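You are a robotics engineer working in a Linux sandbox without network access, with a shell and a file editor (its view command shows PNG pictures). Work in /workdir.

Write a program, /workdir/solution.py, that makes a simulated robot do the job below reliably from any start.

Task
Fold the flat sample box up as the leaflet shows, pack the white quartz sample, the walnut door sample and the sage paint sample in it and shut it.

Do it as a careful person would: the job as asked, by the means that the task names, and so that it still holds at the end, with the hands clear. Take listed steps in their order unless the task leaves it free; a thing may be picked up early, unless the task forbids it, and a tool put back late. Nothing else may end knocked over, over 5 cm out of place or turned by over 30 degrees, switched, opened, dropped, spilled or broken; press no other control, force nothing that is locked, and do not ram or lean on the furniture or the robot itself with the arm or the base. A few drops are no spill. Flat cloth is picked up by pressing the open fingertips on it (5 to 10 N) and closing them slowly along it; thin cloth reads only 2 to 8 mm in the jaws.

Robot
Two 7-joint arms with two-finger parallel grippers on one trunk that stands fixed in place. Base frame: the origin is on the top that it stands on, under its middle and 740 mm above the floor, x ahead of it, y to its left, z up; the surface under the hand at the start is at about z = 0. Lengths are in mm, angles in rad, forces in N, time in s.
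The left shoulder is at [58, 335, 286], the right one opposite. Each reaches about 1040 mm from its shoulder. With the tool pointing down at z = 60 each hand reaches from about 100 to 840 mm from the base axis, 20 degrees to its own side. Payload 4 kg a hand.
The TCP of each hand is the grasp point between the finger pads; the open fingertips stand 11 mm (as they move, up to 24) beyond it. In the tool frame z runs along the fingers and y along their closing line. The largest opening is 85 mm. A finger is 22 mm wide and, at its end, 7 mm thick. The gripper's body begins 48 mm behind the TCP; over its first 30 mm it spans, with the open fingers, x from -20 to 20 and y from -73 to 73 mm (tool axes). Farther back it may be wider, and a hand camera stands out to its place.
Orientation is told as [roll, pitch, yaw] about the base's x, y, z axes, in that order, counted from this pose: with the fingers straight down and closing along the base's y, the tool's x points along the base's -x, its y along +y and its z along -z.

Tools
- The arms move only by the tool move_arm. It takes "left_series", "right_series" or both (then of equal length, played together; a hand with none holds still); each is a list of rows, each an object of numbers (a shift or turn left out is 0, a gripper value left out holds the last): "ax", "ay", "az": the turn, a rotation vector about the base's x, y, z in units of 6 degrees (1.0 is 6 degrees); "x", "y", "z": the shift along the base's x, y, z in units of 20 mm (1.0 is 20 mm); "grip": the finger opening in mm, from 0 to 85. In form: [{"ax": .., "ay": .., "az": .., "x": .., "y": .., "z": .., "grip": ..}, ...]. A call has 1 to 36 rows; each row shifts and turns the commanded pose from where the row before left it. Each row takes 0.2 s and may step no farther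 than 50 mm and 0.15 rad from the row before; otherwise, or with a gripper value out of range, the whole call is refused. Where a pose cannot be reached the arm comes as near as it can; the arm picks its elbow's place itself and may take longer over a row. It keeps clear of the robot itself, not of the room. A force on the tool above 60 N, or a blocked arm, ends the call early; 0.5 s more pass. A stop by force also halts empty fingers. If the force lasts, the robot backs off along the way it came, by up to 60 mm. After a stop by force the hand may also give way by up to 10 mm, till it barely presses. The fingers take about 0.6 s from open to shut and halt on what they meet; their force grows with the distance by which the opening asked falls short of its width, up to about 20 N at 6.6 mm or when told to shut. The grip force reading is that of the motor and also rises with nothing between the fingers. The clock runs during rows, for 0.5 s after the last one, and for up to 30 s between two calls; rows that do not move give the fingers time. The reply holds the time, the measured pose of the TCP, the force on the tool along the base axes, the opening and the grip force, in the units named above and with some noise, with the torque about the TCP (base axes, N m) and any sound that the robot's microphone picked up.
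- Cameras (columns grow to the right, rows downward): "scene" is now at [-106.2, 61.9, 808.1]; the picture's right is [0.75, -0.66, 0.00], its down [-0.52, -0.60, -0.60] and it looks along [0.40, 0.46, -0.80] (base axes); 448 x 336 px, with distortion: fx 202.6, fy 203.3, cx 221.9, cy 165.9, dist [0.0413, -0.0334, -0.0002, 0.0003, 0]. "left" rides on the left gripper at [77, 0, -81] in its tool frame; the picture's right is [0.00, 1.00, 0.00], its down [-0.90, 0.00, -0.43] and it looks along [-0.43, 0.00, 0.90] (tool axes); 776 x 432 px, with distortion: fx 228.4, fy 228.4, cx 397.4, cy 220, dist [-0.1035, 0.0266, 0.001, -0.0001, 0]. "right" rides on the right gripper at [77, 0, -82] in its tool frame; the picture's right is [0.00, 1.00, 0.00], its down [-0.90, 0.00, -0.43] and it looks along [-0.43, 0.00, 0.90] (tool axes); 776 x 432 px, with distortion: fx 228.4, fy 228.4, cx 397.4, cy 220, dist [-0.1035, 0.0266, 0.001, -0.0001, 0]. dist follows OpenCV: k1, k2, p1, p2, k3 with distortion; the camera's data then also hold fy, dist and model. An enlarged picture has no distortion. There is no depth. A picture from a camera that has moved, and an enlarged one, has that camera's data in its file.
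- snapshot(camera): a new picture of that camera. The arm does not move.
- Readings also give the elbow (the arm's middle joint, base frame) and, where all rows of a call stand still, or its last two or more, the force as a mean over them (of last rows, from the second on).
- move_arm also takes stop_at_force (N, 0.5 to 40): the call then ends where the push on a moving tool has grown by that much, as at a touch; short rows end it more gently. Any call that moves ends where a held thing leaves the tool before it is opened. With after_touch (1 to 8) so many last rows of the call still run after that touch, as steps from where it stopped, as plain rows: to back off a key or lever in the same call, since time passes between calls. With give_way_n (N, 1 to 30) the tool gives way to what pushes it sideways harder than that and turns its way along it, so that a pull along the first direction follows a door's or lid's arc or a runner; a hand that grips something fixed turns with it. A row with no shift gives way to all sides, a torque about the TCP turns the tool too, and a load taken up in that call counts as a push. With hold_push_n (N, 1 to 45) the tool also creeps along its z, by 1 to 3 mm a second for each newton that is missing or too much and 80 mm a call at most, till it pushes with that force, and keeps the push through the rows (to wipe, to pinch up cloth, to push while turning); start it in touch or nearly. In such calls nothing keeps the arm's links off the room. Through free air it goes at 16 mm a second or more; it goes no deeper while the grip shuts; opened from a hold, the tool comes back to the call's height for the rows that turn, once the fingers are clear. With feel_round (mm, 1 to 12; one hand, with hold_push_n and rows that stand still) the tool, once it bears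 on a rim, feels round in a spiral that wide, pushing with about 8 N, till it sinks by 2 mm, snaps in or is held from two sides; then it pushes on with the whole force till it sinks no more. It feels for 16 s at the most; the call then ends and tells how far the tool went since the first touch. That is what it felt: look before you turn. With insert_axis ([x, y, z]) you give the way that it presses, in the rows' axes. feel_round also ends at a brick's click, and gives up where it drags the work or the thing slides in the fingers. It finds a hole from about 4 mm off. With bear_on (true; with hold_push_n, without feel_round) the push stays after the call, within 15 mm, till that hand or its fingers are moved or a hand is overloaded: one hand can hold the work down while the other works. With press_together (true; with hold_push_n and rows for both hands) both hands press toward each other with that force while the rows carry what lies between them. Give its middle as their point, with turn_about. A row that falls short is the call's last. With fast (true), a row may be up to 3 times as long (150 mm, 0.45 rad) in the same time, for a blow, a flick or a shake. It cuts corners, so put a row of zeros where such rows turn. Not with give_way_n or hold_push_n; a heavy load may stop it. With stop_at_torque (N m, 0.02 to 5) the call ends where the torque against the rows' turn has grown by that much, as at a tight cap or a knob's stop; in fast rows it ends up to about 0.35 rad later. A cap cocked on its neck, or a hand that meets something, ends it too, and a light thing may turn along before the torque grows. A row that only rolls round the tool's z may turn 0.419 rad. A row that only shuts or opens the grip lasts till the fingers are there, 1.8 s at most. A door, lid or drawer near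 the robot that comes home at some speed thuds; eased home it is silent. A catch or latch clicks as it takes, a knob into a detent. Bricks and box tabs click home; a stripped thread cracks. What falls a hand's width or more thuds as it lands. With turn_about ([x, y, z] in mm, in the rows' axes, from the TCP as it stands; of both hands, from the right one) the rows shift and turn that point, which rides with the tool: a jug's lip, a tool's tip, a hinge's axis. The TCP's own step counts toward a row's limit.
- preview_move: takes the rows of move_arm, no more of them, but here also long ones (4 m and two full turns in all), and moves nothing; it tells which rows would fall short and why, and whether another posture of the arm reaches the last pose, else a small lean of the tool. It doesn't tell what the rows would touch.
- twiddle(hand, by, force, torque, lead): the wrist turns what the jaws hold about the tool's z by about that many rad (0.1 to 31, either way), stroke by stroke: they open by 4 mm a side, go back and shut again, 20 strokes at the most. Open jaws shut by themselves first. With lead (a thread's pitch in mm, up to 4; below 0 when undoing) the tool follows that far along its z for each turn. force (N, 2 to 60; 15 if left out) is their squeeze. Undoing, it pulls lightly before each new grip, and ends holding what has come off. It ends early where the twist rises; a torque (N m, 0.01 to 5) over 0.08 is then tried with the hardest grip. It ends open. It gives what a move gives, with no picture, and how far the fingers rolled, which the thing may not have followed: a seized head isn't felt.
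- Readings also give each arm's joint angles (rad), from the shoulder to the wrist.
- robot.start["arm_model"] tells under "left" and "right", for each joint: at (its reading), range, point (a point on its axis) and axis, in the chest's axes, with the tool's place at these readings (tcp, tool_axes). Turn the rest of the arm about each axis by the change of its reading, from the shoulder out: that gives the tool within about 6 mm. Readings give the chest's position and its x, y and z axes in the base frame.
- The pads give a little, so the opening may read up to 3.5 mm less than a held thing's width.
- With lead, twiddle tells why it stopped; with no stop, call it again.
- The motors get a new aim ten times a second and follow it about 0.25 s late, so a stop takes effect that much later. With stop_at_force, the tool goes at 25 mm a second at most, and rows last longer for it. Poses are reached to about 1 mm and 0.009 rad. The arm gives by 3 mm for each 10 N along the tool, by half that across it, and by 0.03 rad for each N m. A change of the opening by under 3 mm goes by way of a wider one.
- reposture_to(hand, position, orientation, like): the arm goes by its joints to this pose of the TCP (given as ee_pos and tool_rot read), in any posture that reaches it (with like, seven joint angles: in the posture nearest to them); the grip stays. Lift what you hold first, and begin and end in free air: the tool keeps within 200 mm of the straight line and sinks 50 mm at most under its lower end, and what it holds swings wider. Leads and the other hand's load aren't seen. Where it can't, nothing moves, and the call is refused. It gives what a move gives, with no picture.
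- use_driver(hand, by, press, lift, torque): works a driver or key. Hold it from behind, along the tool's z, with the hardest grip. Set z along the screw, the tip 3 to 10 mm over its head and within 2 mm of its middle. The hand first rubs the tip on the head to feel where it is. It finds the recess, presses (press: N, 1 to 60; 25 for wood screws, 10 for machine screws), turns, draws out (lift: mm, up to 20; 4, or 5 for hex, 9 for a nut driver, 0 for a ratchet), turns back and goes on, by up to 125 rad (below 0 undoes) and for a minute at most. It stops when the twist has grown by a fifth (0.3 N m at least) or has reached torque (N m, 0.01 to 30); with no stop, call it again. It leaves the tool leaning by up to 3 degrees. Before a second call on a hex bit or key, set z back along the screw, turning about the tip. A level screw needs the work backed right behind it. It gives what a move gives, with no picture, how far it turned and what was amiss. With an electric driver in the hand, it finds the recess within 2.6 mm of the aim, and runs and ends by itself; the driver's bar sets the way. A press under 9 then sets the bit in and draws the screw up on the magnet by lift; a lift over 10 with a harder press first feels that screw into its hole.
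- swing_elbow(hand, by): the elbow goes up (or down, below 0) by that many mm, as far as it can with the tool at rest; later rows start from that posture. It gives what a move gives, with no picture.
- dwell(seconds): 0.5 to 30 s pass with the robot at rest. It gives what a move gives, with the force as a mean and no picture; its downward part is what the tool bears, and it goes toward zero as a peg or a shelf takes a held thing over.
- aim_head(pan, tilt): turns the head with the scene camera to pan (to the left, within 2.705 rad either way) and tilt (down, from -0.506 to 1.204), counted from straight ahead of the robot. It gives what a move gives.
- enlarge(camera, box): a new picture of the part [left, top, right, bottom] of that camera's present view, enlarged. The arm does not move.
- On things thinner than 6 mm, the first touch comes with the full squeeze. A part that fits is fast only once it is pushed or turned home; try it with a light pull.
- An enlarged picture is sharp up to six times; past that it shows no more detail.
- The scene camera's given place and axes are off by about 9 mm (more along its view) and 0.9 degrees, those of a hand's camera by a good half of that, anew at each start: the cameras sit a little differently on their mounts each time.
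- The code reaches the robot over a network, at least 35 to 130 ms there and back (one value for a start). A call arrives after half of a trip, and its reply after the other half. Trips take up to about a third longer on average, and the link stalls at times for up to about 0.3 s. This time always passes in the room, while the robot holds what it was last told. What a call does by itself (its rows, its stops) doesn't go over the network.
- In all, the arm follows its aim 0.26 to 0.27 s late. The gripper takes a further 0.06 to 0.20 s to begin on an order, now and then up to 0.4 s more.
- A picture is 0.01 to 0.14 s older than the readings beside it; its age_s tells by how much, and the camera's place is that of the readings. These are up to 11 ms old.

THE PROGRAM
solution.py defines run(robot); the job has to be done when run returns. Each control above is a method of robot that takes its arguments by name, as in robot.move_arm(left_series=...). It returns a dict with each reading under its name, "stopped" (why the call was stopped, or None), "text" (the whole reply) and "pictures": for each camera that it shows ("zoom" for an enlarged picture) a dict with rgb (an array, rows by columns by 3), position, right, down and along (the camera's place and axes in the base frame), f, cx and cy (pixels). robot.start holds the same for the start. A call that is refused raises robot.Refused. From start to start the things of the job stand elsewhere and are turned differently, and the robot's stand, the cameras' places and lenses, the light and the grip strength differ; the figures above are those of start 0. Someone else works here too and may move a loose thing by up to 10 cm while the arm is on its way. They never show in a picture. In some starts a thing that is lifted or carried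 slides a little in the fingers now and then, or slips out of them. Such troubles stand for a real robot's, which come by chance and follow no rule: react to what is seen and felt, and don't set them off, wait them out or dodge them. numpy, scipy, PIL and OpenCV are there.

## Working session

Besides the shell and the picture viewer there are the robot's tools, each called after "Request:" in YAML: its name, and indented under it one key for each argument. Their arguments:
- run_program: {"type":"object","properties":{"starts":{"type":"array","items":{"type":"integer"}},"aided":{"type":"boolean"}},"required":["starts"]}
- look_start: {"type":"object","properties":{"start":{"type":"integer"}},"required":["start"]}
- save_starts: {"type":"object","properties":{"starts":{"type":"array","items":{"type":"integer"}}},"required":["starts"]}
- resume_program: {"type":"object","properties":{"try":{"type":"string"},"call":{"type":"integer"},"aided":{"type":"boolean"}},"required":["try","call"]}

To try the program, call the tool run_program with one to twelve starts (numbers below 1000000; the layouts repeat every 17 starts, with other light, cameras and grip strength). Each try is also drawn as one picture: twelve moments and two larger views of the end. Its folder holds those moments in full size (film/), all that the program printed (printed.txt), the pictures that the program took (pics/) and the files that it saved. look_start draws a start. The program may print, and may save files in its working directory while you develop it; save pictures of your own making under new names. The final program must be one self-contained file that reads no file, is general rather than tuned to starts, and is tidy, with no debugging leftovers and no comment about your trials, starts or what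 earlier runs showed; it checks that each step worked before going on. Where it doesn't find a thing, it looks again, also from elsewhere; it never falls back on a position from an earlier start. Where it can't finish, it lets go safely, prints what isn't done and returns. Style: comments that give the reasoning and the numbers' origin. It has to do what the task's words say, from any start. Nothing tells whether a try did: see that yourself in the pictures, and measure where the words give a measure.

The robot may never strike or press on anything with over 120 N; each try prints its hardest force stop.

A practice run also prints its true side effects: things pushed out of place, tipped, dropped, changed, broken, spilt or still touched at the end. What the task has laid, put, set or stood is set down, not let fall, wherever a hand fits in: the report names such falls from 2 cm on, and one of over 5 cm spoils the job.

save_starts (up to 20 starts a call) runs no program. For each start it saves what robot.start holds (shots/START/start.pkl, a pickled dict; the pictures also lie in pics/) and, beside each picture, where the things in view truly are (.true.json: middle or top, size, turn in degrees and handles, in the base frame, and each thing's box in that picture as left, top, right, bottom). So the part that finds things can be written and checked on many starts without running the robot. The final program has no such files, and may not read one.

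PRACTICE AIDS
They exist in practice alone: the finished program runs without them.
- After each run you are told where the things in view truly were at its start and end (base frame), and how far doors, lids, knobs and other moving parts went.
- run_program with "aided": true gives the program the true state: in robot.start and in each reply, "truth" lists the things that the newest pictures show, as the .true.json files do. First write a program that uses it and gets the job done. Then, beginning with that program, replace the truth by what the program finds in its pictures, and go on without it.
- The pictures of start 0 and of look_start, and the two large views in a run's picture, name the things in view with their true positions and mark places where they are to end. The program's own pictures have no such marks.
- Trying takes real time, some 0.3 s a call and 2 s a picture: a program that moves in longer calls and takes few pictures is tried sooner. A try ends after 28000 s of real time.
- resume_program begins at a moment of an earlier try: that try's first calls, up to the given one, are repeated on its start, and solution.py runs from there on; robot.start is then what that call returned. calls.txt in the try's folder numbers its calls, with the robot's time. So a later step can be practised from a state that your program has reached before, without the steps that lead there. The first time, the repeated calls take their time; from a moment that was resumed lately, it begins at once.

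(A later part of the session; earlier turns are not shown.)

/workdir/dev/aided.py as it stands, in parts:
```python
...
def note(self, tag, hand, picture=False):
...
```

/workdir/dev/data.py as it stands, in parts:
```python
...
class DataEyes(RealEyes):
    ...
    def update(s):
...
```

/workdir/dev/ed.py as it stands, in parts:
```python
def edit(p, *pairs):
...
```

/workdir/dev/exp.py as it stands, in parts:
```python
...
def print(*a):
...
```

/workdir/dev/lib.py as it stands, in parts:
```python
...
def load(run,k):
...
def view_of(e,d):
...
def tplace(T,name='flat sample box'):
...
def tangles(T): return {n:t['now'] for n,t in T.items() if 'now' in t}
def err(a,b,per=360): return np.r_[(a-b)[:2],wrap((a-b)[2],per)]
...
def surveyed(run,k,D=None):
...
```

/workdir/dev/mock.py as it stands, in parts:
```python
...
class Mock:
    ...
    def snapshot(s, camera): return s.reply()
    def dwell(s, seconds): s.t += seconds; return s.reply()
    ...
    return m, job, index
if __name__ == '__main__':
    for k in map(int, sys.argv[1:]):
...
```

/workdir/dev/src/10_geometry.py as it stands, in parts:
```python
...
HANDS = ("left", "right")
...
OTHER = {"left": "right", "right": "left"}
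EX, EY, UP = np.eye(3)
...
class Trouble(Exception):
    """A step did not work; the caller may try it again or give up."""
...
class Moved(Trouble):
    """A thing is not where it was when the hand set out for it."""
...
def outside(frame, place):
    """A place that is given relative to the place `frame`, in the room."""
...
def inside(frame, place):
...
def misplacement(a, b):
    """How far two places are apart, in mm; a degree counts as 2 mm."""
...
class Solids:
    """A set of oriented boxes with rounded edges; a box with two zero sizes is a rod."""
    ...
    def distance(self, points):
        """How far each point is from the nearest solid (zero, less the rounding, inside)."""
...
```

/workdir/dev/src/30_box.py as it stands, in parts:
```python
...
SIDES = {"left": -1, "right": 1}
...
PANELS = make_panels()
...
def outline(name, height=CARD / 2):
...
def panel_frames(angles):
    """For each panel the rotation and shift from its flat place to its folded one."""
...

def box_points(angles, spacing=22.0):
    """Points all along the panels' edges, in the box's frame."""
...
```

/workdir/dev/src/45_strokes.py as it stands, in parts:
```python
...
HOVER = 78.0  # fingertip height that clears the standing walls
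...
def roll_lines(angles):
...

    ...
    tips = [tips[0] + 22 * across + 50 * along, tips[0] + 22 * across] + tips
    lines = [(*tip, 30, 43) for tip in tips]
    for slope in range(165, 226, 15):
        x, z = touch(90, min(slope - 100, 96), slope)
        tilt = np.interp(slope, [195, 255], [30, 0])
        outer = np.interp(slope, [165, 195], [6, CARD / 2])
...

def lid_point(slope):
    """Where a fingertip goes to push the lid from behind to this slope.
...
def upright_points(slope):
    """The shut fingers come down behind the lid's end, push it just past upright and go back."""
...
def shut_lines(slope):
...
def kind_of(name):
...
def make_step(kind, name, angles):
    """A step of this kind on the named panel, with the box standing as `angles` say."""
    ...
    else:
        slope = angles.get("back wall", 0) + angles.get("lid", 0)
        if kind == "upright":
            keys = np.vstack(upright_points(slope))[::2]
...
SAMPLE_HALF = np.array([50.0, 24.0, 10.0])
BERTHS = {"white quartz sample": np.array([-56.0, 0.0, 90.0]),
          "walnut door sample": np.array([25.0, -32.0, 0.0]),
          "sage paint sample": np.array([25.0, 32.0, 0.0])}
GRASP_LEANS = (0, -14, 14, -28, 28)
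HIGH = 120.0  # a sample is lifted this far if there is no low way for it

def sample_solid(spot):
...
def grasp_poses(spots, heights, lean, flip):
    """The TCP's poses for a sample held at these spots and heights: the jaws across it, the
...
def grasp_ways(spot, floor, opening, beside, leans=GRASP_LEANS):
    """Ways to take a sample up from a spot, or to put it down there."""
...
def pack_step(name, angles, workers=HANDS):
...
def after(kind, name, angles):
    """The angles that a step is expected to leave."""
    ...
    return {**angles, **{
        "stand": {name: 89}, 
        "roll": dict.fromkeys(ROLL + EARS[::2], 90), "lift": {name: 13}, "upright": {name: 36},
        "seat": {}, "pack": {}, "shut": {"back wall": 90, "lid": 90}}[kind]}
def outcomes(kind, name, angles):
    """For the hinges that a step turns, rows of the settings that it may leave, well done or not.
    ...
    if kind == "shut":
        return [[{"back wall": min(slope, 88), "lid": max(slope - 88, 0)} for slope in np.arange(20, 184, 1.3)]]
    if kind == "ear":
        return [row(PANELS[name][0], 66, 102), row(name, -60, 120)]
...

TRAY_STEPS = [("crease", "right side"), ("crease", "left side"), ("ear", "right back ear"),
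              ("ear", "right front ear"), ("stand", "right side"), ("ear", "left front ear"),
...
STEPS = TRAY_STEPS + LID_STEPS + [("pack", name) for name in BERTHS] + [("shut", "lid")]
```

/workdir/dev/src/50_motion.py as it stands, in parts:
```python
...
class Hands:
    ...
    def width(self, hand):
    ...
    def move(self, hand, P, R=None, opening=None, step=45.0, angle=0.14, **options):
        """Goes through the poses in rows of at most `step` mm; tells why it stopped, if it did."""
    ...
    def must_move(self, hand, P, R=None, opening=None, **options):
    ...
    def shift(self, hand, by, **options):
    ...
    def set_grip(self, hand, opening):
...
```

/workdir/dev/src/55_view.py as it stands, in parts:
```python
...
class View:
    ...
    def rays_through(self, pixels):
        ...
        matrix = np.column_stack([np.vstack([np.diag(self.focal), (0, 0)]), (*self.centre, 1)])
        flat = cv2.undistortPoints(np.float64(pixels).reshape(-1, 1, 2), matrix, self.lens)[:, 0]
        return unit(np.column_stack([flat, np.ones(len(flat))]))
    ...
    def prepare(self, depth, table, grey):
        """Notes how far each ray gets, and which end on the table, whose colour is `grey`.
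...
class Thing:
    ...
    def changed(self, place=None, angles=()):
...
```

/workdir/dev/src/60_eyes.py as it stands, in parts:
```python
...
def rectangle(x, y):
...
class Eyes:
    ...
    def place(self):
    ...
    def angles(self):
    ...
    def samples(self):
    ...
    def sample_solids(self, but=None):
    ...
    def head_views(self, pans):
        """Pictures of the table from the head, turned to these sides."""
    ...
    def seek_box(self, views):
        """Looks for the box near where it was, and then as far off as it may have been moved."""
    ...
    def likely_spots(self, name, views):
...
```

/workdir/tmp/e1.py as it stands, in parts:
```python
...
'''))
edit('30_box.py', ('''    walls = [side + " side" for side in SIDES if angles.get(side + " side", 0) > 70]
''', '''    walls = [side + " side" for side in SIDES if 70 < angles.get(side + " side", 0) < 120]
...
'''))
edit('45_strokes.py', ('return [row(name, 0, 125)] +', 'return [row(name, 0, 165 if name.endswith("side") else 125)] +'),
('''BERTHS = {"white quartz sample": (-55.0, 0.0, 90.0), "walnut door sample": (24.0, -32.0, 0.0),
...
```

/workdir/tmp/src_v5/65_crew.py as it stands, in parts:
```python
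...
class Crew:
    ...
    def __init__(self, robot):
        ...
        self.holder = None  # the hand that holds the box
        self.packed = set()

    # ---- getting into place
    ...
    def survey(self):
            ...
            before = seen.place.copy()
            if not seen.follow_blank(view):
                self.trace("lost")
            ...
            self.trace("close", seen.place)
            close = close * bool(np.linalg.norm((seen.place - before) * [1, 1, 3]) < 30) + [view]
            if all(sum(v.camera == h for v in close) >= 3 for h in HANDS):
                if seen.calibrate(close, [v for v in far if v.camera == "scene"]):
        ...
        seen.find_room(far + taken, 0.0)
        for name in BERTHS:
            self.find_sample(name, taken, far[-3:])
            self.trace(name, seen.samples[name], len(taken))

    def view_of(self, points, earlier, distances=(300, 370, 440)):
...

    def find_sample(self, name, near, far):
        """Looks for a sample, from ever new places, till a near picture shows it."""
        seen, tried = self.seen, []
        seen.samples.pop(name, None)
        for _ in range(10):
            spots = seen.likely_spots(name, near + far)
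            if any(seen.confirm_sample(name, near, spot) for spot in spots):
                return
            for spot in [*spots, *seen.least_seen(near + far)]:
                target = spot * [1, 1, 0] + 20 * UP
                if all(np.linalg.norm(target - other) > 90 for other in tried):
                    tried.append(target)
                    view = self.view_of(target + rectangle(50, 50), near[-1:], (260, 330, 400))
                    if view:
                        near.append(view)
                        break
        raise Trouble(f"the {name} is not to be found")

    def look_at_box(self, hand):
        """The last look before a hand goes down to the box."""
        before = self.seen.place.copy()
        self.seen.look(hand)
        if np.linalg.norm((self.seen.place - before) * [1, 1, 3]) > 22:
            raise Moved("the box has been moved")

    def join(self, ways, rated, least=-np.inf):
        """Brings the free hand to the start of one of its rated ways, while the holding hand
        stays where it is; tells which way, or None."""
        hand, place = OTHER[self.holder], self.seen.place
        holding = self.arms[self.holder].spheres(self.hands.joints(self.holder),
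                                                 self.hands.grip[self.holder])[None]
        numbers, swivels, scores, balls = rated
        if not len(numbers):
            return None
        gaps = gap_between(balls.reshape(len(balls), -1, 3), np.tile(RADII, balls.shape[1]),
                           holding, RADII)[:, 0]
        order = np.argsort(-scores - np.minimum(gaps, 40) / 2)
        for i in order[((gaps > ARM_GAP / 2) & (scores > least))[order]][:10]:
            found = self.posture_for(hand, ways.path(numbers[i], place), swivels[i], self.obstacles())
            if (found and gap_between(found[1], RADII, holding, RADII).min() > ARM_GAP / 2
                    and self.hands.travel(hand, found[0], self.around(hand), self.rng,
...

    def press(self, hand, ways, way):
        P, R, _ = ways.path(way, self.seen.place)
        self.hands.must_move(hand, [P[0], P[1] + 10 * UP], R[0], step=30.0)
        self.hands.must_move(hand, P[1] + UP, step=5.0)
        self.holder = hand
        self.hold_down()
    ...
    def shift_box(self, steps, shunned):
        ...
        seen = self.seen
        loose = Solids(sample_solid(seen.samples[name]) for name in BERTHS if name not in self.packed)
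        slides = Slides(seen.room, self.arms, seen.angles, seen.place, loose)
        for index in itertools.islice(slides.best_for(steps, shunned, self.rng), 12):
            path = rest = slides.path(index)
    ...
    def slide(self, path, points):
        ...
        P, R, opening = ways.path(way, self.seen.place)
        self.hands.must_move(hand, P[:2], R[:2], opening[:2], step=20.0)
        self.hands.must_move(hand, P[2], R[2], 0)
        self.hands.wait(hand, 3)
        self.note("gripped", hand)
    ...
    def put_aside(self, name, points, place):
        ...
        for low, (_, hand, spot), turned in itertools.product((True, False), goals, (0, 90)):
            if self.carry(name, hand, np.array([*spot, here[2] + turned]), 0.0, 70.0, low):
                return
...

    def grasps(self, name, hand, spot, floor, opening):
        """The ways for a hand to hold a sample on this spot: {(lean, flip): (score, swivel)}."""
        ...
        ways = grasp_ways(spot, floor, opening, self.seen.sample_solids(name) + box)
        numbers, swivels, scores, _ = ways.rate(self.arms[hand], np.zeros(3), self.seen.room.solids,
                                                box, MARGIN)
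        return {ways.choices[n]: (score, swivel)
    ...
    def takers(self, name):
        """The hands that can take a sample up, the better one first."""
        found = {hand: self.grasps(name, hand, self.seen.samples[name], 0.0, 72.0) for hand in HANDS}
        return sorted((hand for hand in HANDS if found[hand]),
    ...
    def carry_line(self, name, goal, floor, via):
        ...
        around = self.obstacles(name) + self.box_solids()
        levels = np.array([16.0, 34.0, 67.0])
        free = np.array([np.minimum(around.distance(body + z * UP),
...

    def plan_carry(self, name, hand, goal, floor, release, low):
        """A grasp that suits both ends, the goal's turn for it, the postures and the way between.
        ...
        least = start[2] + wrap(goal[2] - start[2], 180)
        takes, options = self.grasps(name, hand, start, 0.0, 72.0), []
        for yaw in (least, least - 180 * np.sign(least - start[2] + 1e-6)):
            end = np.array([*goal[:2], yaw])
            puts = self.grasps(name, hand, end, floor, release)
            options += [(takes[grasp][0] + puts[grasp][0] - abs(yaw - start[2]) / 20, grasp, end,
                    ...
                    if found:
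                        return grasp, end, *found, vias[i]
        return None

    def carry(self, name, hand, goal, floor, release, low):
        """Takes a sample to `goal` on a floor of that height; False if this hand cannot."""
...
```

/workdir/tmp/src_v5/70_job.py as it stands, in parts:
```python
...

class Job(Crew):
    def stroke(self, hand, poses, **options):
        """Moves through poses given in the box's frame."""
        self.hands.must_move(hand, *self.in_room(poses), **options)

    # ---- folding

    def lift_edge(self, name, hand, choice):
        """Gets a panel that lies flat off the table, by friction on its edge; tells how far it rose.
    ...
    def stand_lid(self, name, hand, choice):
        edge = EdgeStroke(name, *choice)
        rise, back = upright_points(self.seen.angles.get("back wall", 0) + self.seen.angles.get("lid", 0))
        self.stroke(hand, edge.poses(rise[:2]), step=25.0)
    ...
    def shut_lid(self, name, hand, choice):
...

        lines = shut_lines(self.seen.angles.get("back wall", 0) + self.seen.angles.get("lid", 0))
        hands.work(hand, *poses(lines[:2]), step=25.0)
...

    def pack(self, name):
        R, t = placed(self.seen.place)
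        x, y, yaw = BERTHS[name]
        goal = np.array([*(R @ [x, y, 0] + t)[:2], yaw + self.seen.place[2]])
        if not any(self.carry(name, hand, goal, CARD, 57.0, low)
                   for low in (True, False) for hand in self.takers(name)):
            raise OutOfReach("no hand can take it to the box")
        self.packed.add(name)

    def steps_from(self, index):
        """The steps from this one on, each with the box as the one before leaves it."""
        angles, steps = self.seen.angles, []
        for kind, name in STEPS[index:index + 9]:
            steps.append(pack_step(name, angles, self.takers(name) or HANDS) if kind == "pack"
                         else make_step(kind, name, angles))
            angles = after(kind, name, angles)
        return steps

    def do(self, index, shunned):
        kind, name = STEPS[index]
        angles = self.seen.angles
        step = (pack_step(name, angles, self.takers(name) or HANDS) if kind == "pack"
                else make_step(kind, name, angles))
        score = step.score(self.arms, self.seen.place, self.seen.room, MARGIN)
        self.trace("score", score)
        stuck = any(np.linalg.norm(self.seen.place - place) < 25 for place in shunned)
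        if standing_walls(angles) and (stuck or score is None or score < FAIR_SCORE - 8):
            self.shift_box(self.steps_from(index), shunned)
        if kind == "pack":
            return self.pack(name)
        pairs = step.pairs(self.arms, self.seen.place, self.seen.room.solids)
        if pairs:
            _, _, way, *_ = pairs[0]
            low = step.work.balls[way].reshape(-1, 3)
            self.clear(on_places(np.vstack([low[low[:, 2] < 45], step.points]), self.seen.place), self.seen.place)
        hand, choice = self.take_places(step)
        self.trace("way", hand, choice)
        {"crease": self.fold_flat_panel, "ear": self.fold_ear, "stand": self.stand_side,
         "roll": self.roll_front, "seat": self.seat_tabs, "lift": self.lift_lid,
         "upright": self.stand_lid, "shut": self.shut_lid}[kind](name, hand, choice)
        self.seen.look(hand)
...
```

```bash
cd /workdir/dev; cat > t_trk.py <<'E'
from lib import *
SH=lambda n: ''.join(w[0] for w in n.split()) if ' ' in n else n
def go(k,verbose):
    D=load('061',k); e,S,T=surveyed('061',k,D)
    V=[view_of(e,d) for d in S[6:]]; out=[]
    for n in BERTHS:
        ok=e.follow_sample(n,V); out.append(f"{err(e.loose[n],tplace(T,n),180)}" if ok else 'NONE')
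    print(k,'survey',*out)
    L=[d for d in D if d['tag'] not in ('survey','state') and d['camera']!='scene']
    rows=[]; t0=time.process_time(); alarms=[]; seen=0
    for i,d in enumerate(L):
        T=d['truth']; pr=d['prior']; e.loose={m:tplace(T,m) for m in BERTHS}; e.heights={m:T[m]['centre'][2]-10 for m in BERTHS}
        rng=np.random.default_rng(i)
        e.box=e.box.changed(pr['place']+rng.normal(0,1,3)*[1,1,.3]); e.box.angles={n:a+rng.normal(0,1)*(abs(a)>3) for n,a in pr['angles'].items()}
        worked=[]
        if d['tag'] in('do','run') and d['step'] is not None:
            kind,name=STEPS[d['step']]; worked=outcomes(kind,name,e.angles)
            if d['tag']=='do': e.box.angles=after(kind,name,e.angles)
        v=view_of(e,d)
        try: ok=e.follow_box([v],worked)
        except Moved: ok=None
        m,db,sh,box=e.debug
        ep=err(box.place,tplace(T)); ta=tangles(T); names=[n for o in worked for n in o[0]]
        ea={SH(n):(round(box.angles.get(n,0)-ta.get(n,0)),round(db[n],1)) if n in names else round(box.angles.get(n,0)-ta.get(n,0)) for n in ta if n in names or abs(box.angles.get(n,0)-ta[n])>4}
        bad=np.abs(ep[:2]).max()>4 or abs(ep[2])>1.5 or any(abs(box.angles.get(n,0)-ta.get(n,0))>5 for n in names)
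        rows.append((bool(ok),bad,bool(worked),ok is None))
        if verbose(ok,bad,worked): print(k,i,d['step'],d['tag'][:4],ok,'BAD' if bad else '   ',ep,'s%.1f'%db['place'],np.array(sh),np.round(m),str(ea).replace("'",'').replace('np.float64',''))
        for n in BERTHS:
            e.prepare([v],n); s=e.colour_share(n,v,e.loose[n]+rng.normal(0,3,3)); seen+=s is not None
            if s is not None and s<0.6: alarms.append((i,n[:2],round(float(s),2)))
    r=np.array(rows); print(k,'n',len(r),'ok',r[:,0].sum(),'contra',r[:,3].sum(),'ok&bad',(r[:,0]&r[:,1]).sum(),'worked',r[:,2].sum(),'worked ok',(r[:,2]&r[:,0]).sum(),'cpu %.0f'%(time.process_time()-t0),'seen',seen,alarms)
if __name__=='__main__':
    for k in map(int,sys.argv[2:]): go(k,eval('lambda ok,bad,w: '+sys.argv[1]))
E
(python3 t_trk.py "ok is None or bad" 9 11 > ../tmp/a.txt 2>&1 &  python3 t_trk.py "ok is None or bad" 2 4 7 > ../tmp/b.txt 2>&1; wait); cut -c1-220 ../tmp/a.txt ../tmp/b.txt
```

```text
9 survey [-0.4 -0.1 -0.6] [ 0.3 -2.  -0.3] [-1.4 -2.7 -0.4]
9 31 8 do True BAD [ 2.2  3.7 -0.9] s1.1 [44  3] [51. 61.] {wt: (-12, (1.3)), fw: (8, (1.1))}
9 38 9 do False BAD [-0.6 -1.   0.1] s0.9 [63  0] [22.] {wt: (8, (3.9)), fw: (1, (1.3)), iw: (-8, (4.0))}
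9 40 10 do False BAD [ 2.   4.4 -0.3] s1.9 [91  0] [4.] {wt: (-9, (3.9)), fw: (-4, (3.2)), iw: (0, (4.0))}
9 n 66 ok 58 contra 0 ok&bad 1 worked 19 worked ok 13 cpu 55 seen 32 []
11 survey [-0.1 -3.3  0.3] [-0.1 -2.   0.1] [-0.6 -1.9 -0.4]
11 2 0 run False BAD [-0.3  0.1 -0.6] s0.5 [80  1] [47. 26.  2.] {rfe: (0, (0.8)), rs: (-1, (0.8)), rbe: (-6, (3.0))}
11 6 0 do False BAD [-1.4  1.1 -0.4] s0.2 [163   0] [14.  3.  1.] {rfe: (7, (3.4)), rs: (-1, (1.0)), rbe: (8, (3.9))}
11 8 1 carr True BAD [-1.7  4.2 -0.7] s0.9 [68  0] [] {rfe: -7}
11 n 21 ok 17 contra 0 ok&bad 1 worked 9 worked ok 6 cpu 21 seen 7 []
2 survey [-4.8 -2.3  0.6] [-1.6 -1.6  0.9] [-2.1  0.3  0.1]
2 4 0 run True BAD [ 0.2 -0.2  0.4] s0.6 [65  1] [44. 24.  4.] {rfe: (0, (0.8)), rs: (-2, (0.9)), rbe: (-6, (2.6))}
2 10 1 run False BAD [ 1.2  4.5 -0.2] s0.9 [44  0] [ 8. 11.  0.] {ls: (-1, (1.3)), lbe: (0, (4.0)), lfe: (1, (0.9))}
2 28 5 do True BAD [ 0.8  1.  -0.5] s0.5 [66  4] [14.  6.] {ls: (0, (0.7)), lfe: (12, (1.8))}
2 44 8 do False BAD [ 2.8  2.8 -1.2] s1.7 [45  1] [43. 50.] {wt: (-17, (2.2)), fw: (10, (1.4))}
2 n 52 ok 44 contra 0 ok&bad 2 worked 18 worked ok 12 cpu 46 seen 21 []
4 survey [-0.7  0.9 -0.3] [-1.2 -0.2 -0.3] [-3.4  0.3 -0.1]
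4 n 42 ok 38 contra 0 ok&bad 0 worked 16 worked ok 13 cpu 37 seen 11 []
7 survey [-1.4 -2.6  0.1] [-0.6  0.5 -0.6] [-0.9 -1.8  0.3]
7 1 0 carr True BAD [ 4.5  1.2 -0.1] s0.9 [66 25] [] {}
7 n 43 ok 36 contra 0 ok&bad 1 worked 16 worked ok 10 cpu 37 seen 12 []
```

```bash
cd /workdir; cat > tmp/e2.py <<'E'
from dev.ed import edit
edit('65_crew.py',
('''        self.packed = set()
''', '''        self.carrier = None  # the hand that holds a sample
        self.missing = set()  # samples that are not where they were last seen
'''),
('''            if not seen.follow_blank(view):''', '''            if not seen.seek_box([view]):'''),
('''            close = close * bool(np.linalg.norm((seen.place - before) * [1, 1, 3]) < 30) + [view]
''', '''            close = (close if misplacement(seen.place, before) < 28 else []) + [view]
'''),
('''            self.find_sample(name, taken, far[-3:])
            self.trace(name, seen.samples[name], len(taken))
''', '''            if not self.find_sample(name, taken, far[-3:]):
                raise Trouble(f"the {name} is not to be found")
            self.trace(name, seen.samples[name], len(taken))
'''),
(('''    def find_sample(self''', '''    def join(self'''), '''    def find_sample(self, name, near, far):
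        """Looks for a sample, from ever new places, till a near picture shows it; False if none
        does. The pictures that it takes are added to `near`."""
        seen, tried = self.seen, []
        last = [seen.loose[name]] if name in seen.loose else []
        for _ in range(10):
            if near and seen.follow_sample(name, near):
                return True
            seen.prepare(near + far, name)
            for spot in [*last, *seen.likely_spots(name, near + far), *seen.least_seen(near + far)]:
                target = spot * [1, 1, 0] + 20 * UP
                if all(np.linalg.norm(target - other) > 90 for other in tried):
                    tried.append(target)
                    view = self.view_of(target + rectangle(50, 50), near[-1:], (260, 330, 400))
                    if view:
                        near.append(view)
                        break
        return False

    def find_missing(self):
        """Finds the samples that have gone from their places. One that is not seen anywhere else
        may only have been hidden, and is looked for again when a hand gets to its place."""
        while self.missing:
            self.let_go()
            name = self.missing.pop()
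            self.trace("missing", name, self.find_sample(name, [], list(self.seen.head_views((-0.9, 0.9, 0.0)))))

    def find_box(self):
        """Looks for the box from above, and measures all its folds anew."""
        seen, views = self.seen, []
        self.let_go()
        for hand in HANDS:
            self.hands.shift(hand, max(OVER_LEAFLET - self.hands.pose(hand)[0][2], 0) * UP, step=25.0)
        for _ in range(6):
            view = self.view_of(on_places(box_points(seen.angles, 120.0), seen.place), views)
            views = views[-1:] + [view] * bool(view)
            if view and seen.seek_box(views):
                try:
                    if seen.follow_box(views, all_outcomes(seen.angles)) or len(views) > 1:
                        return
                except Moved:
                    continue
        raise Trouble("the box is not to be found")

    def look(self, hand, worked=()):
        """Follows the box in the hands' pictures, this hand's first. Hinges that a stroke has
        turned are looked at from elsewhere too, till there is no doubt about them."""
        seen, views = self.seen, []
        moving = [name for options in worked for name in options[0]]
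        for camera in (hand, OTHER[hand]) + (None, None) * bool(worked):
            view = seen.view(camera) if camera else self.view_of(
                on_places(box_points(seen.angles, 40.0, moving), seen.place), views, (240, 300, 370))
            if view is None:
                break
            views.append(view)
            try:
                sure = seen.follow_box(views, worked)
            except Moved:
                self.trace("contradicted", seen.debug[2])
                sure = self.find_box() or True
            if sure:
                break
        self.missing.update(name for name in seen.loose if seen.is_gone(name, views[0]))
        self.trace("look", len(views), sure)

    def look_at_box(self, hand):
        """The last look before a hand goes down to the box."""
        before, pose = self.seen.place.copy(), self.hands.pose(hand)[0]
        self.look(hand)
        if misplacement(self.seen.place, before) > 20 or np.linalg.norm(self.hands.pose(hand)[0] - pose) > 5:
            raise Moved("the box has been moved")
        if self.missing:
            raise Moved("a sample has been moved")

'''),
('''        self.hands.must_move(hand, [P[0], P[1] + 10 * UP], R[0], step=30.0)
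        self.hands.must_move(hand, P[1] + UP, step=5.0)
''', '''        self.hands.must_move(hand, P[0], R[0], step=30.0)
        self.come_down(hand, P[1] + UP)
'''),
('''    def press(self, hand, ways, way):''', '''    def come_down(self, hand, P, R=None):
        """Goes down to a pose, ready to stop at anything that has been put in the way."""
        why = self.hands.move(hand, P, R, step=5.0, stop_at_force=6.0)
        if why and self.hands.pose(hand)[0][2] > P[2] + 5:
            raise Moved(f"the {hand} hand was stopped on its way down: {why}")

    def press(self, hand, ways, way):'''),
('''        loose = Solids(sample_solid(seen.samples[name]) for name in BERTHS if name not in self.packed)
        slides = Slides(seen.room, self.arms, seen.angles, seen.place, loose)
''', '''        slides = Slides(seen.room, self.arms, seen.angles, seen.place, Solids(map(sample_solid, seen.loose.values())))
'''),
('''        self.hands.must_move(hand, P[:2], R[:2], opening[:2], step=20.0)
        self.hands.must_move(hand, P[2], R[2], 0)
''', '''        self.hands.must_move(hand, P[0], R[0], opening[0], step=20.0)
        self.come_down(hand, P[1])
        self.hands.must_move(hand, P[2], R[2], 0)
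'''),
('''        self.seen.look(hand)
        return len(path) - 1
''', '''        self.look(hand, [options for side in SIDES if self.seen.angles.get(side + " side", 0) > 102
                         for options in outcomes("crease", side + " side", self.seen.angles)])
        if misplacement(self.seen.place, path[-1]) > 20:
            raise Moved("the box has slipped in the jaws")
        return len(path) - 1
'''),
('''        for name in BERTHS:
            body = Solids([sample_solid(self.seen.samples[name])])
            if name not in self.packed and body.distance(points * [1, 1, 0]).min() < 22:
''', '''        for name, spot in list(self.seen.loose.items()):
            if Solids([sample_solid(spot)]).distance(points * [1, 1, 0]).min() < 22:
'''),
('np.array([*spot, here[2] + turned]), 0.0, 70.0, low)', 'np.array([*spot, here[2] + turned]), 0.0, low)'),
(('''    def grasps(self''', '''        numbers, swivels, scores, _ = ways.rate(self.arms[hand], np.zeros(3), self.seen.room.solids,
                                                box'''), '''    def opening_for(self, name, spot):
        """An opening that leaves the fingers as far from a sample as from what is beside it."""
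        flanks = on_places(rectangle(TIP_HALF[0], SAMPLE_HALF[1]) + SAMPLE_HALF[2] * UP, spot)
        room = (self.seen.sample_solids(name) + self.box_solids()).distance(flanks).min()
        return float(np.clip(2 * SAMPLE_HALF[1] + room - TIP_HALF[1], 56, 72 if room > 30 else 57))

    def grasps(self, name, hand, spot, floor):
        """The ways for a hand to hold a sample on this spot: {(lean, flip): (score, swivel)}."""
        box = self.box_solids()
        ways = grasp_ways(spot, floor, self.opening_for(name, spot), self.seen.sample_solids(name) + box)
'''),
('self.grasps(name, hand, self.seen.samples[name], 0.0, 72.0)', 'self.grasps(name, hand, self.seen.loose[name], 0.0)'),
('def plan_carry(self, name, hand, goal, floor, release, low):', 'def plan_carry(self, name, hand, goal, floor, low):'),
('self.grasps(name, hand, start, 0.0, 72.0), []', 'self.grasps(name, hand, start, 0.0), []'),
('self.grasps(name, hand, end, floor, release)', 'self.grasps(name, hand, end, floor)'),
('return grasp, end, *found, vias[i]', 'return grasp, end, *found, (line[1:-1], heights[1:-1])'),
(('''    def carry(self''', None), '''    def carry(self, name, hand, goal, floor, low):
        """Takes a sample to `goal` on a floor of that height; False if this hand cannot."""
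        plan = self.plan_carry(name, hand, goal, floor, low)
        if not plan:
            return False
        grasp, end, posture, swept, between = plan
        hands, seen = self.hands, self.seen
        self.let_go()
        self.make_way(OTHER[hand], swept[::2])
        self.go_to(hand, posture, self.opening_for(name, seen.loose[name]))
        spot = self.take_up(name, hand, grasp)
        self.missing.add(name)  # till it is set down
        try:
            if low:
                line, heights = between
                hands.must_move(hand, *grasp_poses([spot, *line[1:]], heights, *grasp), step=18.0)
            else:
                hands.must_move(hand, *grasp_poses([spot], [HIGH], *grasp), step=25.0)
                seen.loose[name] = end
                try:
                    self.go_to(hand, between, None, load=60.0)
                except NoRoute:
                    self.set_down(name, hand, grasp, spot, 0.0)
                    return False
            self.set_down(name, hand, grasp, end, floor)
        except Trouble:
            seen.loose[name] = np.r_[hands.pose(hand)[0][:2], end[2]]
            raise
        return True

    def take_up(self, name, hand, grasp):
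        """Shuts the jaws on a sample, and tells where it lay. As it may be moved at the last
        moment, the hand looks at it once more from just above its top."""
        hands, seen = self.hands, self.seen
        for height in (26.0, 0.0):
            before = seen.loose[name]
            if not seen.follow_sample(name, [seen.view(hand)]) and height:
                self.missing.add(name)
                raise Moved(f"the {name} is not where it was")
            spot = seen.loose[name]
            self.trace("sample", height, spot - before)
            if misplacement(spot, before) > 12:
                raise Moved(f"the {name} has been moved")
            (P,), (R,) = grasp_poses([spot], [26.0], *grasp)
            hands.must_move(hand, P, R, step=18.0)
        self.missing.add(name)
        self.come_down(hand, P - 26 * UP)
        hands.set_grip(hand, 0)
        self.note("grasped", hand)
        if not self.holds_sample(hand):
            raise Moved(f"the jaws did not shut on the {name}")
        self.carrier = hand
        return spot

    def holds_sample(self, hand):
        return abs(self.hands.width(hand) - (2 * SAMPLE_HALF[1] - 1)) < 4

    def set_down(self, name, hand, grasp, spot, floor):
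        """Lowers a sample till it stands on the floor, lets go, and looks where it lies.

        Room is scarce in the box. So the hand first looks at the box and at the sample, which may
        have slid in the jaws; and if it then comes down on an edge, it tries a little farther on.
        """
        hands, seen = self.hands, self.seen
        held, berth = spot, inside(seen.place, spot)
        for nudge in (0, 3, 6) if floor else (0,):
            if floor:
                hands.must_move(hand, *grasp_poses([held], [OVER_WALLS], *grasp), step=18.0)
                seen.loose[name], seen.heights[name] = held, OVER_WALLS
                view = seen.view(hand)
                seen.follow_box([view])
                seen.follow_sample(name, [view])
                slid = inside(held, seen.loose[name]) * EX
                self.trace("in hand", inside(held, seen.loose[name]))
                spot = outside(seen.place, berth + nudge * np.array([1, np.sign(round(berth[1] / 20)), 0]))
                held = outside(spot, -slid)
                hands.must_move(hand, *grasp_poses([held], [OVER_WALLS], *grasp), step=18.0)
            (P,), (R,) = grasp_poses([held], [floor], *grasp)
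            why = hands.move(hand, P - 4 * UP, R, step=5.0, stop_at_force=4.0)
            self.note("down", hand)
            if not self.holds_sample(hand) or why and "left the tool" in why:
                raise Moved(f"the {name} has slipped out of the jaws")
            if hands.pose(hand)[0][2] < P[2] + 13:
                break
        else:
            raise Trouble(f"the {name} does not get down to its place")
        seen.loose[name], seen.heights[name] = spot, floor
        hands.set_grip(hand, self.opening_for(name, spot))
        self.carrier = None
        hands.must_move(hand, P + HOVER * UP, step=25.0)
        view = seen.view(hand)
        if seen.follow_sample(name, [view]) or not seen.is_gone(name, view):
            self.missing.discard(name)
        self.trace("laid", inside(spot, seen.loose[name]), name in self.missing)
'''),
('levels = np.array([16.0, 34.0, 67.0])', 'levels = np.array([16.0, 34.0, OVER_WALLS])'),
)
edit('45_strokes.py', ('''HIGH = 120.0''', '''OVER_WALLS = 67.0
HIGH = 120.0'''),
('''TRAY_STEPS = [''', '''def all_outcomes(angles):
    """Rows of settings for every hinge that has been folded, each round its last known one."""
    return [[{name: angles[name] + by} for by in np.arange(-40, 41, 4.0)]
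            for name in PANELS if abs(angles.get(name, 0)) > 8]


TRAY_STEPS = ['''))
edit('30_box.py', (('def box_points(', None), '''def box_points(angles, spacing=22.0, names=PANELS):
    """Points all along the panels' edges, in the box's frame."""
    frames, points = panel_frames(angles), []
    for name in names:
        R, t = frames[name]
        corners = outline(name) @ R.T + t
        for a, b in zip(corners, np.roll(corners, -1, 0)):
            count = int(np.linalg.norm(b - a) / spacing) + 1
            points.append(np.linspace(a, b, count, endpoint=False))
    return np.vstack(points)
'''))
E
PYTHONPATH=. python3 tmp/e2.py; grep -n "stopped in row\|left the tool" -h runs/0[45]*/log.txt runs/06*/log.txt | cut -c1-260 | sed 's/^[0-9]*: *[0-9]* //' | awk '{k=$1 $2} c[k]++<1' | head -20
```

```text
push 45 r tip=114,-39,26 e=0,0,0 F=0,1,3 w=0 oF=-2,0,1 ['stopped in row 10 (right hand): the arm was blocked; the commanded pose is now the measured one'] bw=-6 iw=119 wt=61 box=[308. 347.  25.]t9
hold r tip=118,-38,26 e=0,0,0 F=-1,1,3 w=0 oF=-1,2,2 ['stopped in row 10 (right hand): the arm was blocked; the commanded pose is now the measured one'] bw=-8 lid=-5 wt=60 box=[310. 348.  26.]t10
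more r tip=129,-33,26 e=0,0,0 F=-3,-1,6 w=0 oF=-2,2,4 ['stopped in row 1 (right hand): the arm was blocked; the commanded pose is now the measured one'] bw=-7 iw=118 lid=-5 wt=61 box=[316. 353.  28.]t9
begin l tip=82,45,28 e=0,0,0 F=3,0,2 w=35 oF=-5,-1,42 ['stopped in row 2 (left hand): the held thing left the tool; the commanded pose is now the measured one'] fw=88 iw=33 lbe=81 lfe=90 ls=91 lid=-1 rbe=74 rfe=90 rs=91 wt=95 box=[325. 354.  27.]t0
bear 43.0 r tip=-198,-44,8 e=0,0,0 F=2,1,5 w=0 oF=0,0,0 ['stopped in row 8 (right hand): the arm was blocked; the commanded pose is now the measured one'] box=[ 310.  282. -146.]t0
bear 38.0 r tip=-205,-48,9 e=0,0,0 F=1,0,2 w=0 oF=-1,0,0 ['stopped in row 8 (right hand): the arm was blocked; the commanded pose is now the measured one'] box=[ 313.  288. -146.]t0
bear 33.0 r tip=-201,-12,11 e=0,0,0 F=1,0,2 w=0 oF=-1,0,0 ['stopped in row 8 (right hand): the arm was blocked; the commanded pose is now the measured one'] rs=91 box=[ 353.  363. -145.]t0
trouble l tip=-264,123,75 e=0,0,-1 F=-1,0,0 w=0 oF=1,0,2 ['stopped in row 8 (right hand): the arm was blocked; the commanded pose is now the measured one'] 
trouble r tip=-201,-12,11 e=0,0,0 F=1,0,2 w=0 oF=-1,0,0 ['stopped in row 8 (right hand): the arm was blocked; the commanded pose is now the measured one'] 
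14:left (520, 280) ((0, 0), 0, 14, 180) stopped in row 3 (left hand): the force on the tool passed its limit at 60 N (the readings are from after the stop); the commanded pose is now the measured one last F [-0.7 -0.2  4. ] [-15.8   1.7  49.3] e [ 0.1 -0.1 23.
16:right (520, 280) ((0, 0), 210, 14, 0) stopped in row 4 (right hand): the arm was blocked (hand on something outside); the commanded pose is now the measured one last F [-0.9 -2.   3.6] [-11.7 -16.9  45.9] e [ 3.5  3.9 39.6]
17:right (470, 480) ((0, 0), 240, 38, 0) stopped in row 4 (right hand): the arm was blocked (hand on something outside); the commanded pose is now the measured one last F [ 0.4 -0.4  1.9] [ -6.2 -13.3  27.7] e [ 3.3  3.  31.7]
4:TROUBLE the right hand was stopped: stopped in row 2 (right hand): the force on the tool passed its limit at 60 N (the readings are from after the stop); the commanded pose is now the measured one
lowered stopped in row 8 (left hand): the held thing left the tool; the commanded pose is now the measured one l tip=55,-35,71 e=0,0,0 F=0,0,1 w=68 oF=0,0,-1 ['stopped in row 8 (left hand): the held thing left the tool; the commanded pose is now the m
```

```bash
cd /workdir; cat > tmp/e3.py <<'E'
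from dev.ed import edit
edit('65_crew.py',
('''        self.missing = set()  # samples that are not where they were last seen
''', '''        self.missing = set()  # samples that are not where they were last seen
        self.sought = set()  # those that have been looked for during the present step
'''),
('''            name = self.missing.pop()
''', '''            name = self.missing.pop()
            self.sought.add(name)
'''),
('''        self.missing.update(name for name in seen.loose if seen.is_gone(name, views[0]))
''', '''        self.missing.update(name for name in set(seen.loose) - self.sought if seen.is_gone(name, views[0]))
'''),
('''        self.missing.add(name)  # till it is set down
''', ''),
('''        self.missing.add(name)
        self.come_down(''', '''        self.missing.add(name)  # till it is set down
        self.come_down('''),
('''            seen.loose[name] = np.r_[hands.pose(hand)[0][:2], end[2]]
''', '''            seen.loose[name] = np.r_[hands.pose(hand)[0][:2], end[2]]
            seen.heights[name] = CARD * (np.abs(inside(seen.place, seen.loose[name])[:2]).max() < FLOOR_Y)
'''),
('''                sure = self.find_box() or True
''', '''                self.find_box()
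                break
'''),
('''        self.trace("look", len(views), sure)
''', '''        self.trace("look", len(views))
'''))
edit('45_strokes.py',
('''    lines = [(*tip, 30, 43) for tip in tips]
''', '''    lines = [(*tip, 30, 43) for tip in tips]
    if bend > 55:  # it has been rolled before and has sprung back: the open jaws go round it
        lines = [(55, 100, 30, 85), (55, 34, 30, 85), (3, 36, 30, 85)]
'''),
('''def lid_point(slope):''', '''def lid_slope(angles):
    """How steeply the lid's end stands over the back wall's crease."""
    directions = np.exp(1j * np.radians(np.cumsum([angles.get("back wall", 0), angles.get("lid", 0)])))
    return np.degrees(np.angle(directions @ [BACK, LID_LENGTH]))


def lid_point(slope):'''),
('''        slope = angles.get("back wall", 0) + angles.get("lid", 0)
''', '''        slope = lid_slope(angles)
'''),
('''        "stand": {name: 89}, 
''', '''        "stand": {name: 89},
'''),
('''        return [[{"back wall": min(slope, 88), "lid": max(slope - 88, 0)} for slope in np.arange(20, 184, 1.3)]]
''', '''        # Unless its flap is in, the lid springs back, and so does the back wall.
        slopes_ = np.arange(26, 184, 1.3)
        walls = np.interp(slopes_, [26, 52, 102, 140], [26, 52, 52, 90])
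        return [[{"back wall": wall, "lid": slope - wall} for wall, slope in zip(walls, slopes_)]]
'''),
('''def all_outcomes(''', '''def shortfall(kind, name, angles):
    """By how many degrees a step's fold is less than the steps after it need."""
    if kind == "shut":
        return 175 - angles["back wall"] - angles.get("lid", 0)
    least = {"side": 75, "front wall": 24, "flap": 68, "wing": 86,
             "ear": 82, "stand": 86, "roll": 80, "seat": 0, "lift": 8, "upright": 26}
    return least[kind_of(name) if kind == "crease" else kind] - angles.get(name, 0)


def all_outcomes('''))
edit('70_job.py',
('''class Job(Crew):
''', '''class Job(Crew):
    def __init__(self, robot):
        super().__init__(robot)
        self.todo = list(STEPS)
        self.tried = []  # the ways in which the present step has been tried
        self.shunned = []  # places of the box in which it was out of reach

'''),
('upright_points(self.seen.angles.get("back wall", 0) + self.seen.angles.get("lid", 0))', 'upright_points(lid_slope(self.seen.angles))'),
('shut_lines(self.seen.angles.get("back wall", 0) + self.seen.angles.get("lid", 0))', 'shut_lines(lid_slope(self.seen.angles))'),
(('''    def pack(self, name):''', None), '''    def pack(self, name):
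        goal = outside(self.seen.place, BERTHS[name])
        if not any(self.carry(name, hand, goal, CARD, low)
                   for low in (True, False) for hand in self.takers(name)):
            raise OutOfReach("no hand can take it to the box")
        self.tried.append(None)

    # ---- step by step

    def coming_steps(self, count):
        """The next steps, each with the box as the one before leaves it."""
        angles, steps = self.seen.angles, []
        for kind, name in self.todo[:count]:
            steps.append(pack_step(name, angles, self.takers(name) or HANDS) if kind == "pack"
                         else make_step(kind, name, angles))
            angles = after(kind, name, angles)
        return steps

    def ease(self, step):
        score = step.score(self.arms, self.seen.place, self.seen.room, MARGIN)
        return -np.inf if score is None else score

    def attempt(self):
        """Tries the next step once, and slides the box to a better place first if need be."""
        seen, (step,) = self.seen, self.coming_steps(1)
        stuck = any(misplacement(seen.place, place) < 25 for place in self.shunned)
        self.trace("score", self.ease(step))
        if stuck or self.ease(step) < FAIR_SCORE - 8:
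            if standing_walls(seen.angles):
                self.shift_box(self.coming_steps(9), self.shunned)
            elif self.todo[1][0] == "crease" and (stuck or self.ease(make_step(*self.todo[1], seen.angles)) > self.ease(step)):
                self.todo[:2] = self.todo[1::-1]  # either side may come first, and gives a hold
            (step,) = self.coming_steps(1)
        kind, name = self.todo[0]
        if kind == "pack":
            return self.pack(name)
        step.work.cost += [8 * self.tried.count(choice) for choice in step.work.choices]
        for _, _, way, *_ in step.pairs(self.arms, seen.place, seen.room.solids)[:1]:
            low = step.work.balls[way].reshape(-1, 3)
            self.clear(on_places(np.vstack([low[low[:, 2] < 45], step.points]), seen.place), seen.place)
        hand, choice = self.take_places(step)
        self.trace("way", hand, choice)
        self.tried.append(choice)
        {"crease": self.fold_flat_panel, "ear": self.fold_ear, "stand": self.stand_side,
         "roll": self.roll_front, "seat": self.seat_tabs, "lift": self.lift_lid,
         "upright": self.stand_lid, "shut": self.shut_lid}[kind](name, hand, choice)
        seen.box.angles = after(kind, name, seen.angles)
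        if kind == "seat" and self.hands.clicks >= 2:  # locked, the tray is square
            seen.angles.update(dict.fromkeys(ROLL + EARS[::2] + [side + " side" for side in SIDES], 90))
            self.look(hand)
        else:
            self.look(hand, outcomes(kind, name, seen.angles))
        self.note("done", hand)

    def has_worked(self):
        """Whether the next step is done. The pictures give a fold to some 4 degrees, so one that
        more tries do not better may be that much less each time."""
        (kind, name), seen = self.todo[0], self.seen
        if not self.tried or name in self.missing:
            return False
        if kind != "pack":
            return shortfall(kind, name, seen.angles) < 4 * (len(self.tried) - 1) * (kind != "shut")
        spot = inside(seen.place, seen.loose[name])
        spot[2] = BERTHS[name][2] + wrap(spot[2] - BERTHS[name][2], 180)
        if misplacement(spot, BERTHS[name]) > 4 + 5 * len(self.tried):
            return False
        seen.packed[name] = spot
        del seen.loose[name]
        return True

    def finish_step(self):
        """Does the next step. After a mishap it looks what has come of it, and tries again."""
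        self.tried, self.shunned, self.sought = [], [], set()
        patience, trouble = 4.0, None
        while patience > 0:
            try:
                if trouble:
                    self.back_off()
                    if self.tried and self.todo[0][0] != "pack":
                        self.look(HANDS[0], outcomes(*self.todo[0], self.seen.angles))
                self.find_missing()
                if trouble and self.has_worked():
                    return
                trouble = None
                self.attempt()
                if self.has_worked():
                    return
                self.trace("falls short")
                patience -= 1
            except Trouble as error:
                self.trace("TROUBLE", error)
                trouble = error
                patience -= 0.4 if isinstance(error, Moved) else 0.6 if isinstance(error, OutOfReach) else 1
                self.shunned += [self.seen.place.copy()] * isinstance(error, OutOfReach)
        raise trouble or Trouble("it does not stay as it should")

    def fold_and_pack(self):
        self.survey()
        rolls = 0
        while self.todo:
            self.trace("==", *self.todo[0])
            self.finish_step()
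            kind, name = self.todo.pop(0)
            rolls += kind == "roll"
            if kind == "seat" and self.hands.clicks < 2:
                if rolls < 3:
                    self.todo[:0] = [("roll", name), ("seat", name)]
                else:
                    print("The front wall's two tabs were not heard to click home.")

    def back_off(self):
        """The hands set down what they carry, open a little and rise clear of the box."""
        hands, lid_moves = self.hands, bool(self.todo) and self.todo[0][0] in ("upright", "shut")
        for hand in sorted(HANDS, key=lambda h: h == self.holder):
            hands.aim[hand] = hands.pose(hand)
            if hand == self.carrier and self.holds_sample(hand):
                hands.shift(hand, -hands.pose(hand)[0][2] * UP, step=5.0, stop_at_force=4.0)
            if 1 < hands.width(hand) < 60:
                hands.set_grip(hand, hands.width(hand) + 12)
            P, R = hands.pose(hand)
            rise = (LID_REACH + 50 if lid_moves and hand != self.holder else HOVER) - (P + TIP * R[:, 2])[2]
            if hand == self.holder:
                self.let_go()
            elif rise > 5:
                hands.move(hand, P + rise * UP, step=15.0)
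        self.carrier = None


def run(robot):
    job = Job(robot)
    try:
        job.fold_and_pack()
        print("The box is folded, packed and shut.")
    except Trouble as trouble:
        print(f"Gave up: {trouble}. Not done: " + ", ".join(" ".join(step) for step in job.todo) + ".")
    try:
        job.back_off()
    except Trouble as trouble:
        print(f"The hands may not be clear of the box: {trouble}.")
'''))
E
PYTHONPATH=. python3 tmp/e3.py
cat > dev/watch.py <<'E'

# ---- dev only: logs the true state beside what the program believes
import time, pickle, traceback
np.set_printoptions(suppress=True, precision=1, linewidth=200)
LOG = open('log.txt', 'w')
def log(*a):
    print(*a, file=LOG); LOG.flush()
I = lambda v: ','.join(f'{int(round(x))}' for x in v)
SHORT = lambda n: ''.join(w[0] for w in n.replace('lid flap','f l a p').split()) if ' ' in n else n
TRUTH = {}; LAST = {}; NOW = [0]
def take_truth(r):
    NOW[0] = r.get('time_s', NOW[0])
    for t in r.get('truth') or []: TRUTH[t['name'].replace('flat sample box ', '')] = t
def true_place(n='flat sample box'):
    b = TRUTH[n]; return np.array([*b['centre'][:2], b['yaw']-90.*(n == 'flat sample box')])
def true_angles():
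    return {n: t['now'] for n, t in TRUTH.items() if 'now' in t}
def changed():
    if 'flat sample box' not in TRUTH: return ''
    now = {SHORT(n): f'{a:.0f}' for n, a in sorted(true_angles().items())}
    now['box'] = f"{I(true_place())}t{TRUTH['flat sample box']['tilt']}"
    now.update({n[:2].upper(): I(true_place(n)) + f"z{TRUTH[n]['centre'][2]:.0f}" for n in BERTHS if n in TRUTH})
    out = ' '.join(f'{n}={a}' for n, a in now.items() if LAST.get(n, '0') != a and (a != '-0' or n in LAST and LAST[n] not in ('0', '-0'))); LAST.update(now); return out
def note(self, tag, hand):
    if tag in ('let go', 'released'): return
    h = self.hands; R, t = placed(self.seen.place); P, rot = h.pose(hand)
    log(f"{NOW[0]:5.0f} {tag} {hand[0]} tip={I(R.T@(P+tip_reach(h.width(hand))*rot[:,2]-t))} e={I(R.T@(P-h.aim[hand][0]))} F={I(R.T@h.force(hand))} w={h.width(hand):.0f} oF={I(R.T@h.force(OTHER[hand]))}", changed())
def trace(self, *a):
    more = []; e = self.seen
    if a[0] == 'look':
        ta = true_angles()
        if 'flat sample box' in TRUTH:
            d = inside(true_place(), e.place); d[2] = wrap(d[2])
            more = ['err', d, ' '.join(f'{SHORT(n)}{e.angles.get(n, 0) - v:+.0f}' for n, v in ta.items() if abs(e.angles.get(n, 0) - v) > 3.5), changed()]
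        else: more = [I(e.place), ' '.join(f'{SHORT(n)}{v:.0f}' for n, v in e.angles.items() if abs(LAST.get(n, 0) - v) > 3)]; LAST.update(e.angles)
    if a[0] in ('sample', 'laid', 'missing', 'TROUBLE'): more = [changed()]
    if a[0] == '==': more = [f'call {CALLS[0]} cpu {time.process_time():.0f}']
    log(f'{NOW[0]:5.0f}', *[np.round(x, 1) if isinstance(x, (float, np.ndarray)) else x for x in a], *more)
    if a[0] == 'TROUBLE': note(self, 'trouble', 'left'); note(self, 'trouble', 'right')
    if a[0] in ('==', 'TROUBLE'): keep(tag=a[0], state=state_of(self))
Job.note, Job.trace = note, trace
def state_of(job):
    e = job.seen
    return dict(mounts=e.mounts, greys=e.greys, edges=e.room.edges, furniture=e.room.furniture.items, leaflet=e.leaflet.place, place=e.place, angles=e.angles, loose=e.loose, packed=e.packed, heights=e.heights,
                todo=job.todo, holder=job.holder, clicks=job.hands.clicks, grip=job.hands.grip, reply={**job.hands.reply, 'pictures': {}}, call=CALLS[0], start={**job.hands.robot.start, 'pictures': {}})
def keep(**more):
    with open('data.pkl', 'ab') as f: pickle.dump(dict(truth=dict(TRUTH), time=NOW[0], **more), f)
CALLS = [0]
def call(self, control, _inner=Hands.call, **k):
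    r = _inner(self, control, **k); take_truth(r); CALLS[0] += 1
    for l in r['text'].split('\n'):
        if l.startswith('heard') or 'stopped in' in l and 'stop_at_force' not in k or 'blocked' in l or 'limit' in l: log('      HEARD', f"{NOW[0]:.0f}", l[:130])
    return r
Hands.call = call
def view(self, camera, reply=None, _inner=Eyes.view):
    reply = reply or self.hands.call('snapshot', camera=camera); p = reply['pictures'][camera]
    keep(tag='view', camera=camera, reply={**reply, 'pictures': {camera: {**p, 'rgb': cv2.imencode('.png', p['rgb'])[1]}}}, hands={**self.hands.reply, 'pictures': {}},
         prior=self.box and dict(place=self.place, angles=self.angles, loose=self.loose, packed=self.packed, heights=self.heights))
    return _inner(self, camera, reply)
Eyes.view = view
def run(robot, _inner=run):
    take_truth(robot.start)
    try: _inner(robot)
    except Exception: log(traceback.format_exc()); raise
    robot.dwell(seconds=3)
    for c in HANDS: take_truth(robot.snapshot(camera=c))
    log('END', NOW[0], changed())
E
dev/build.sh dev/watch.py; python3 -m pyflakes solution.py 2>/dev/null | head
```

```text
(no output)
```

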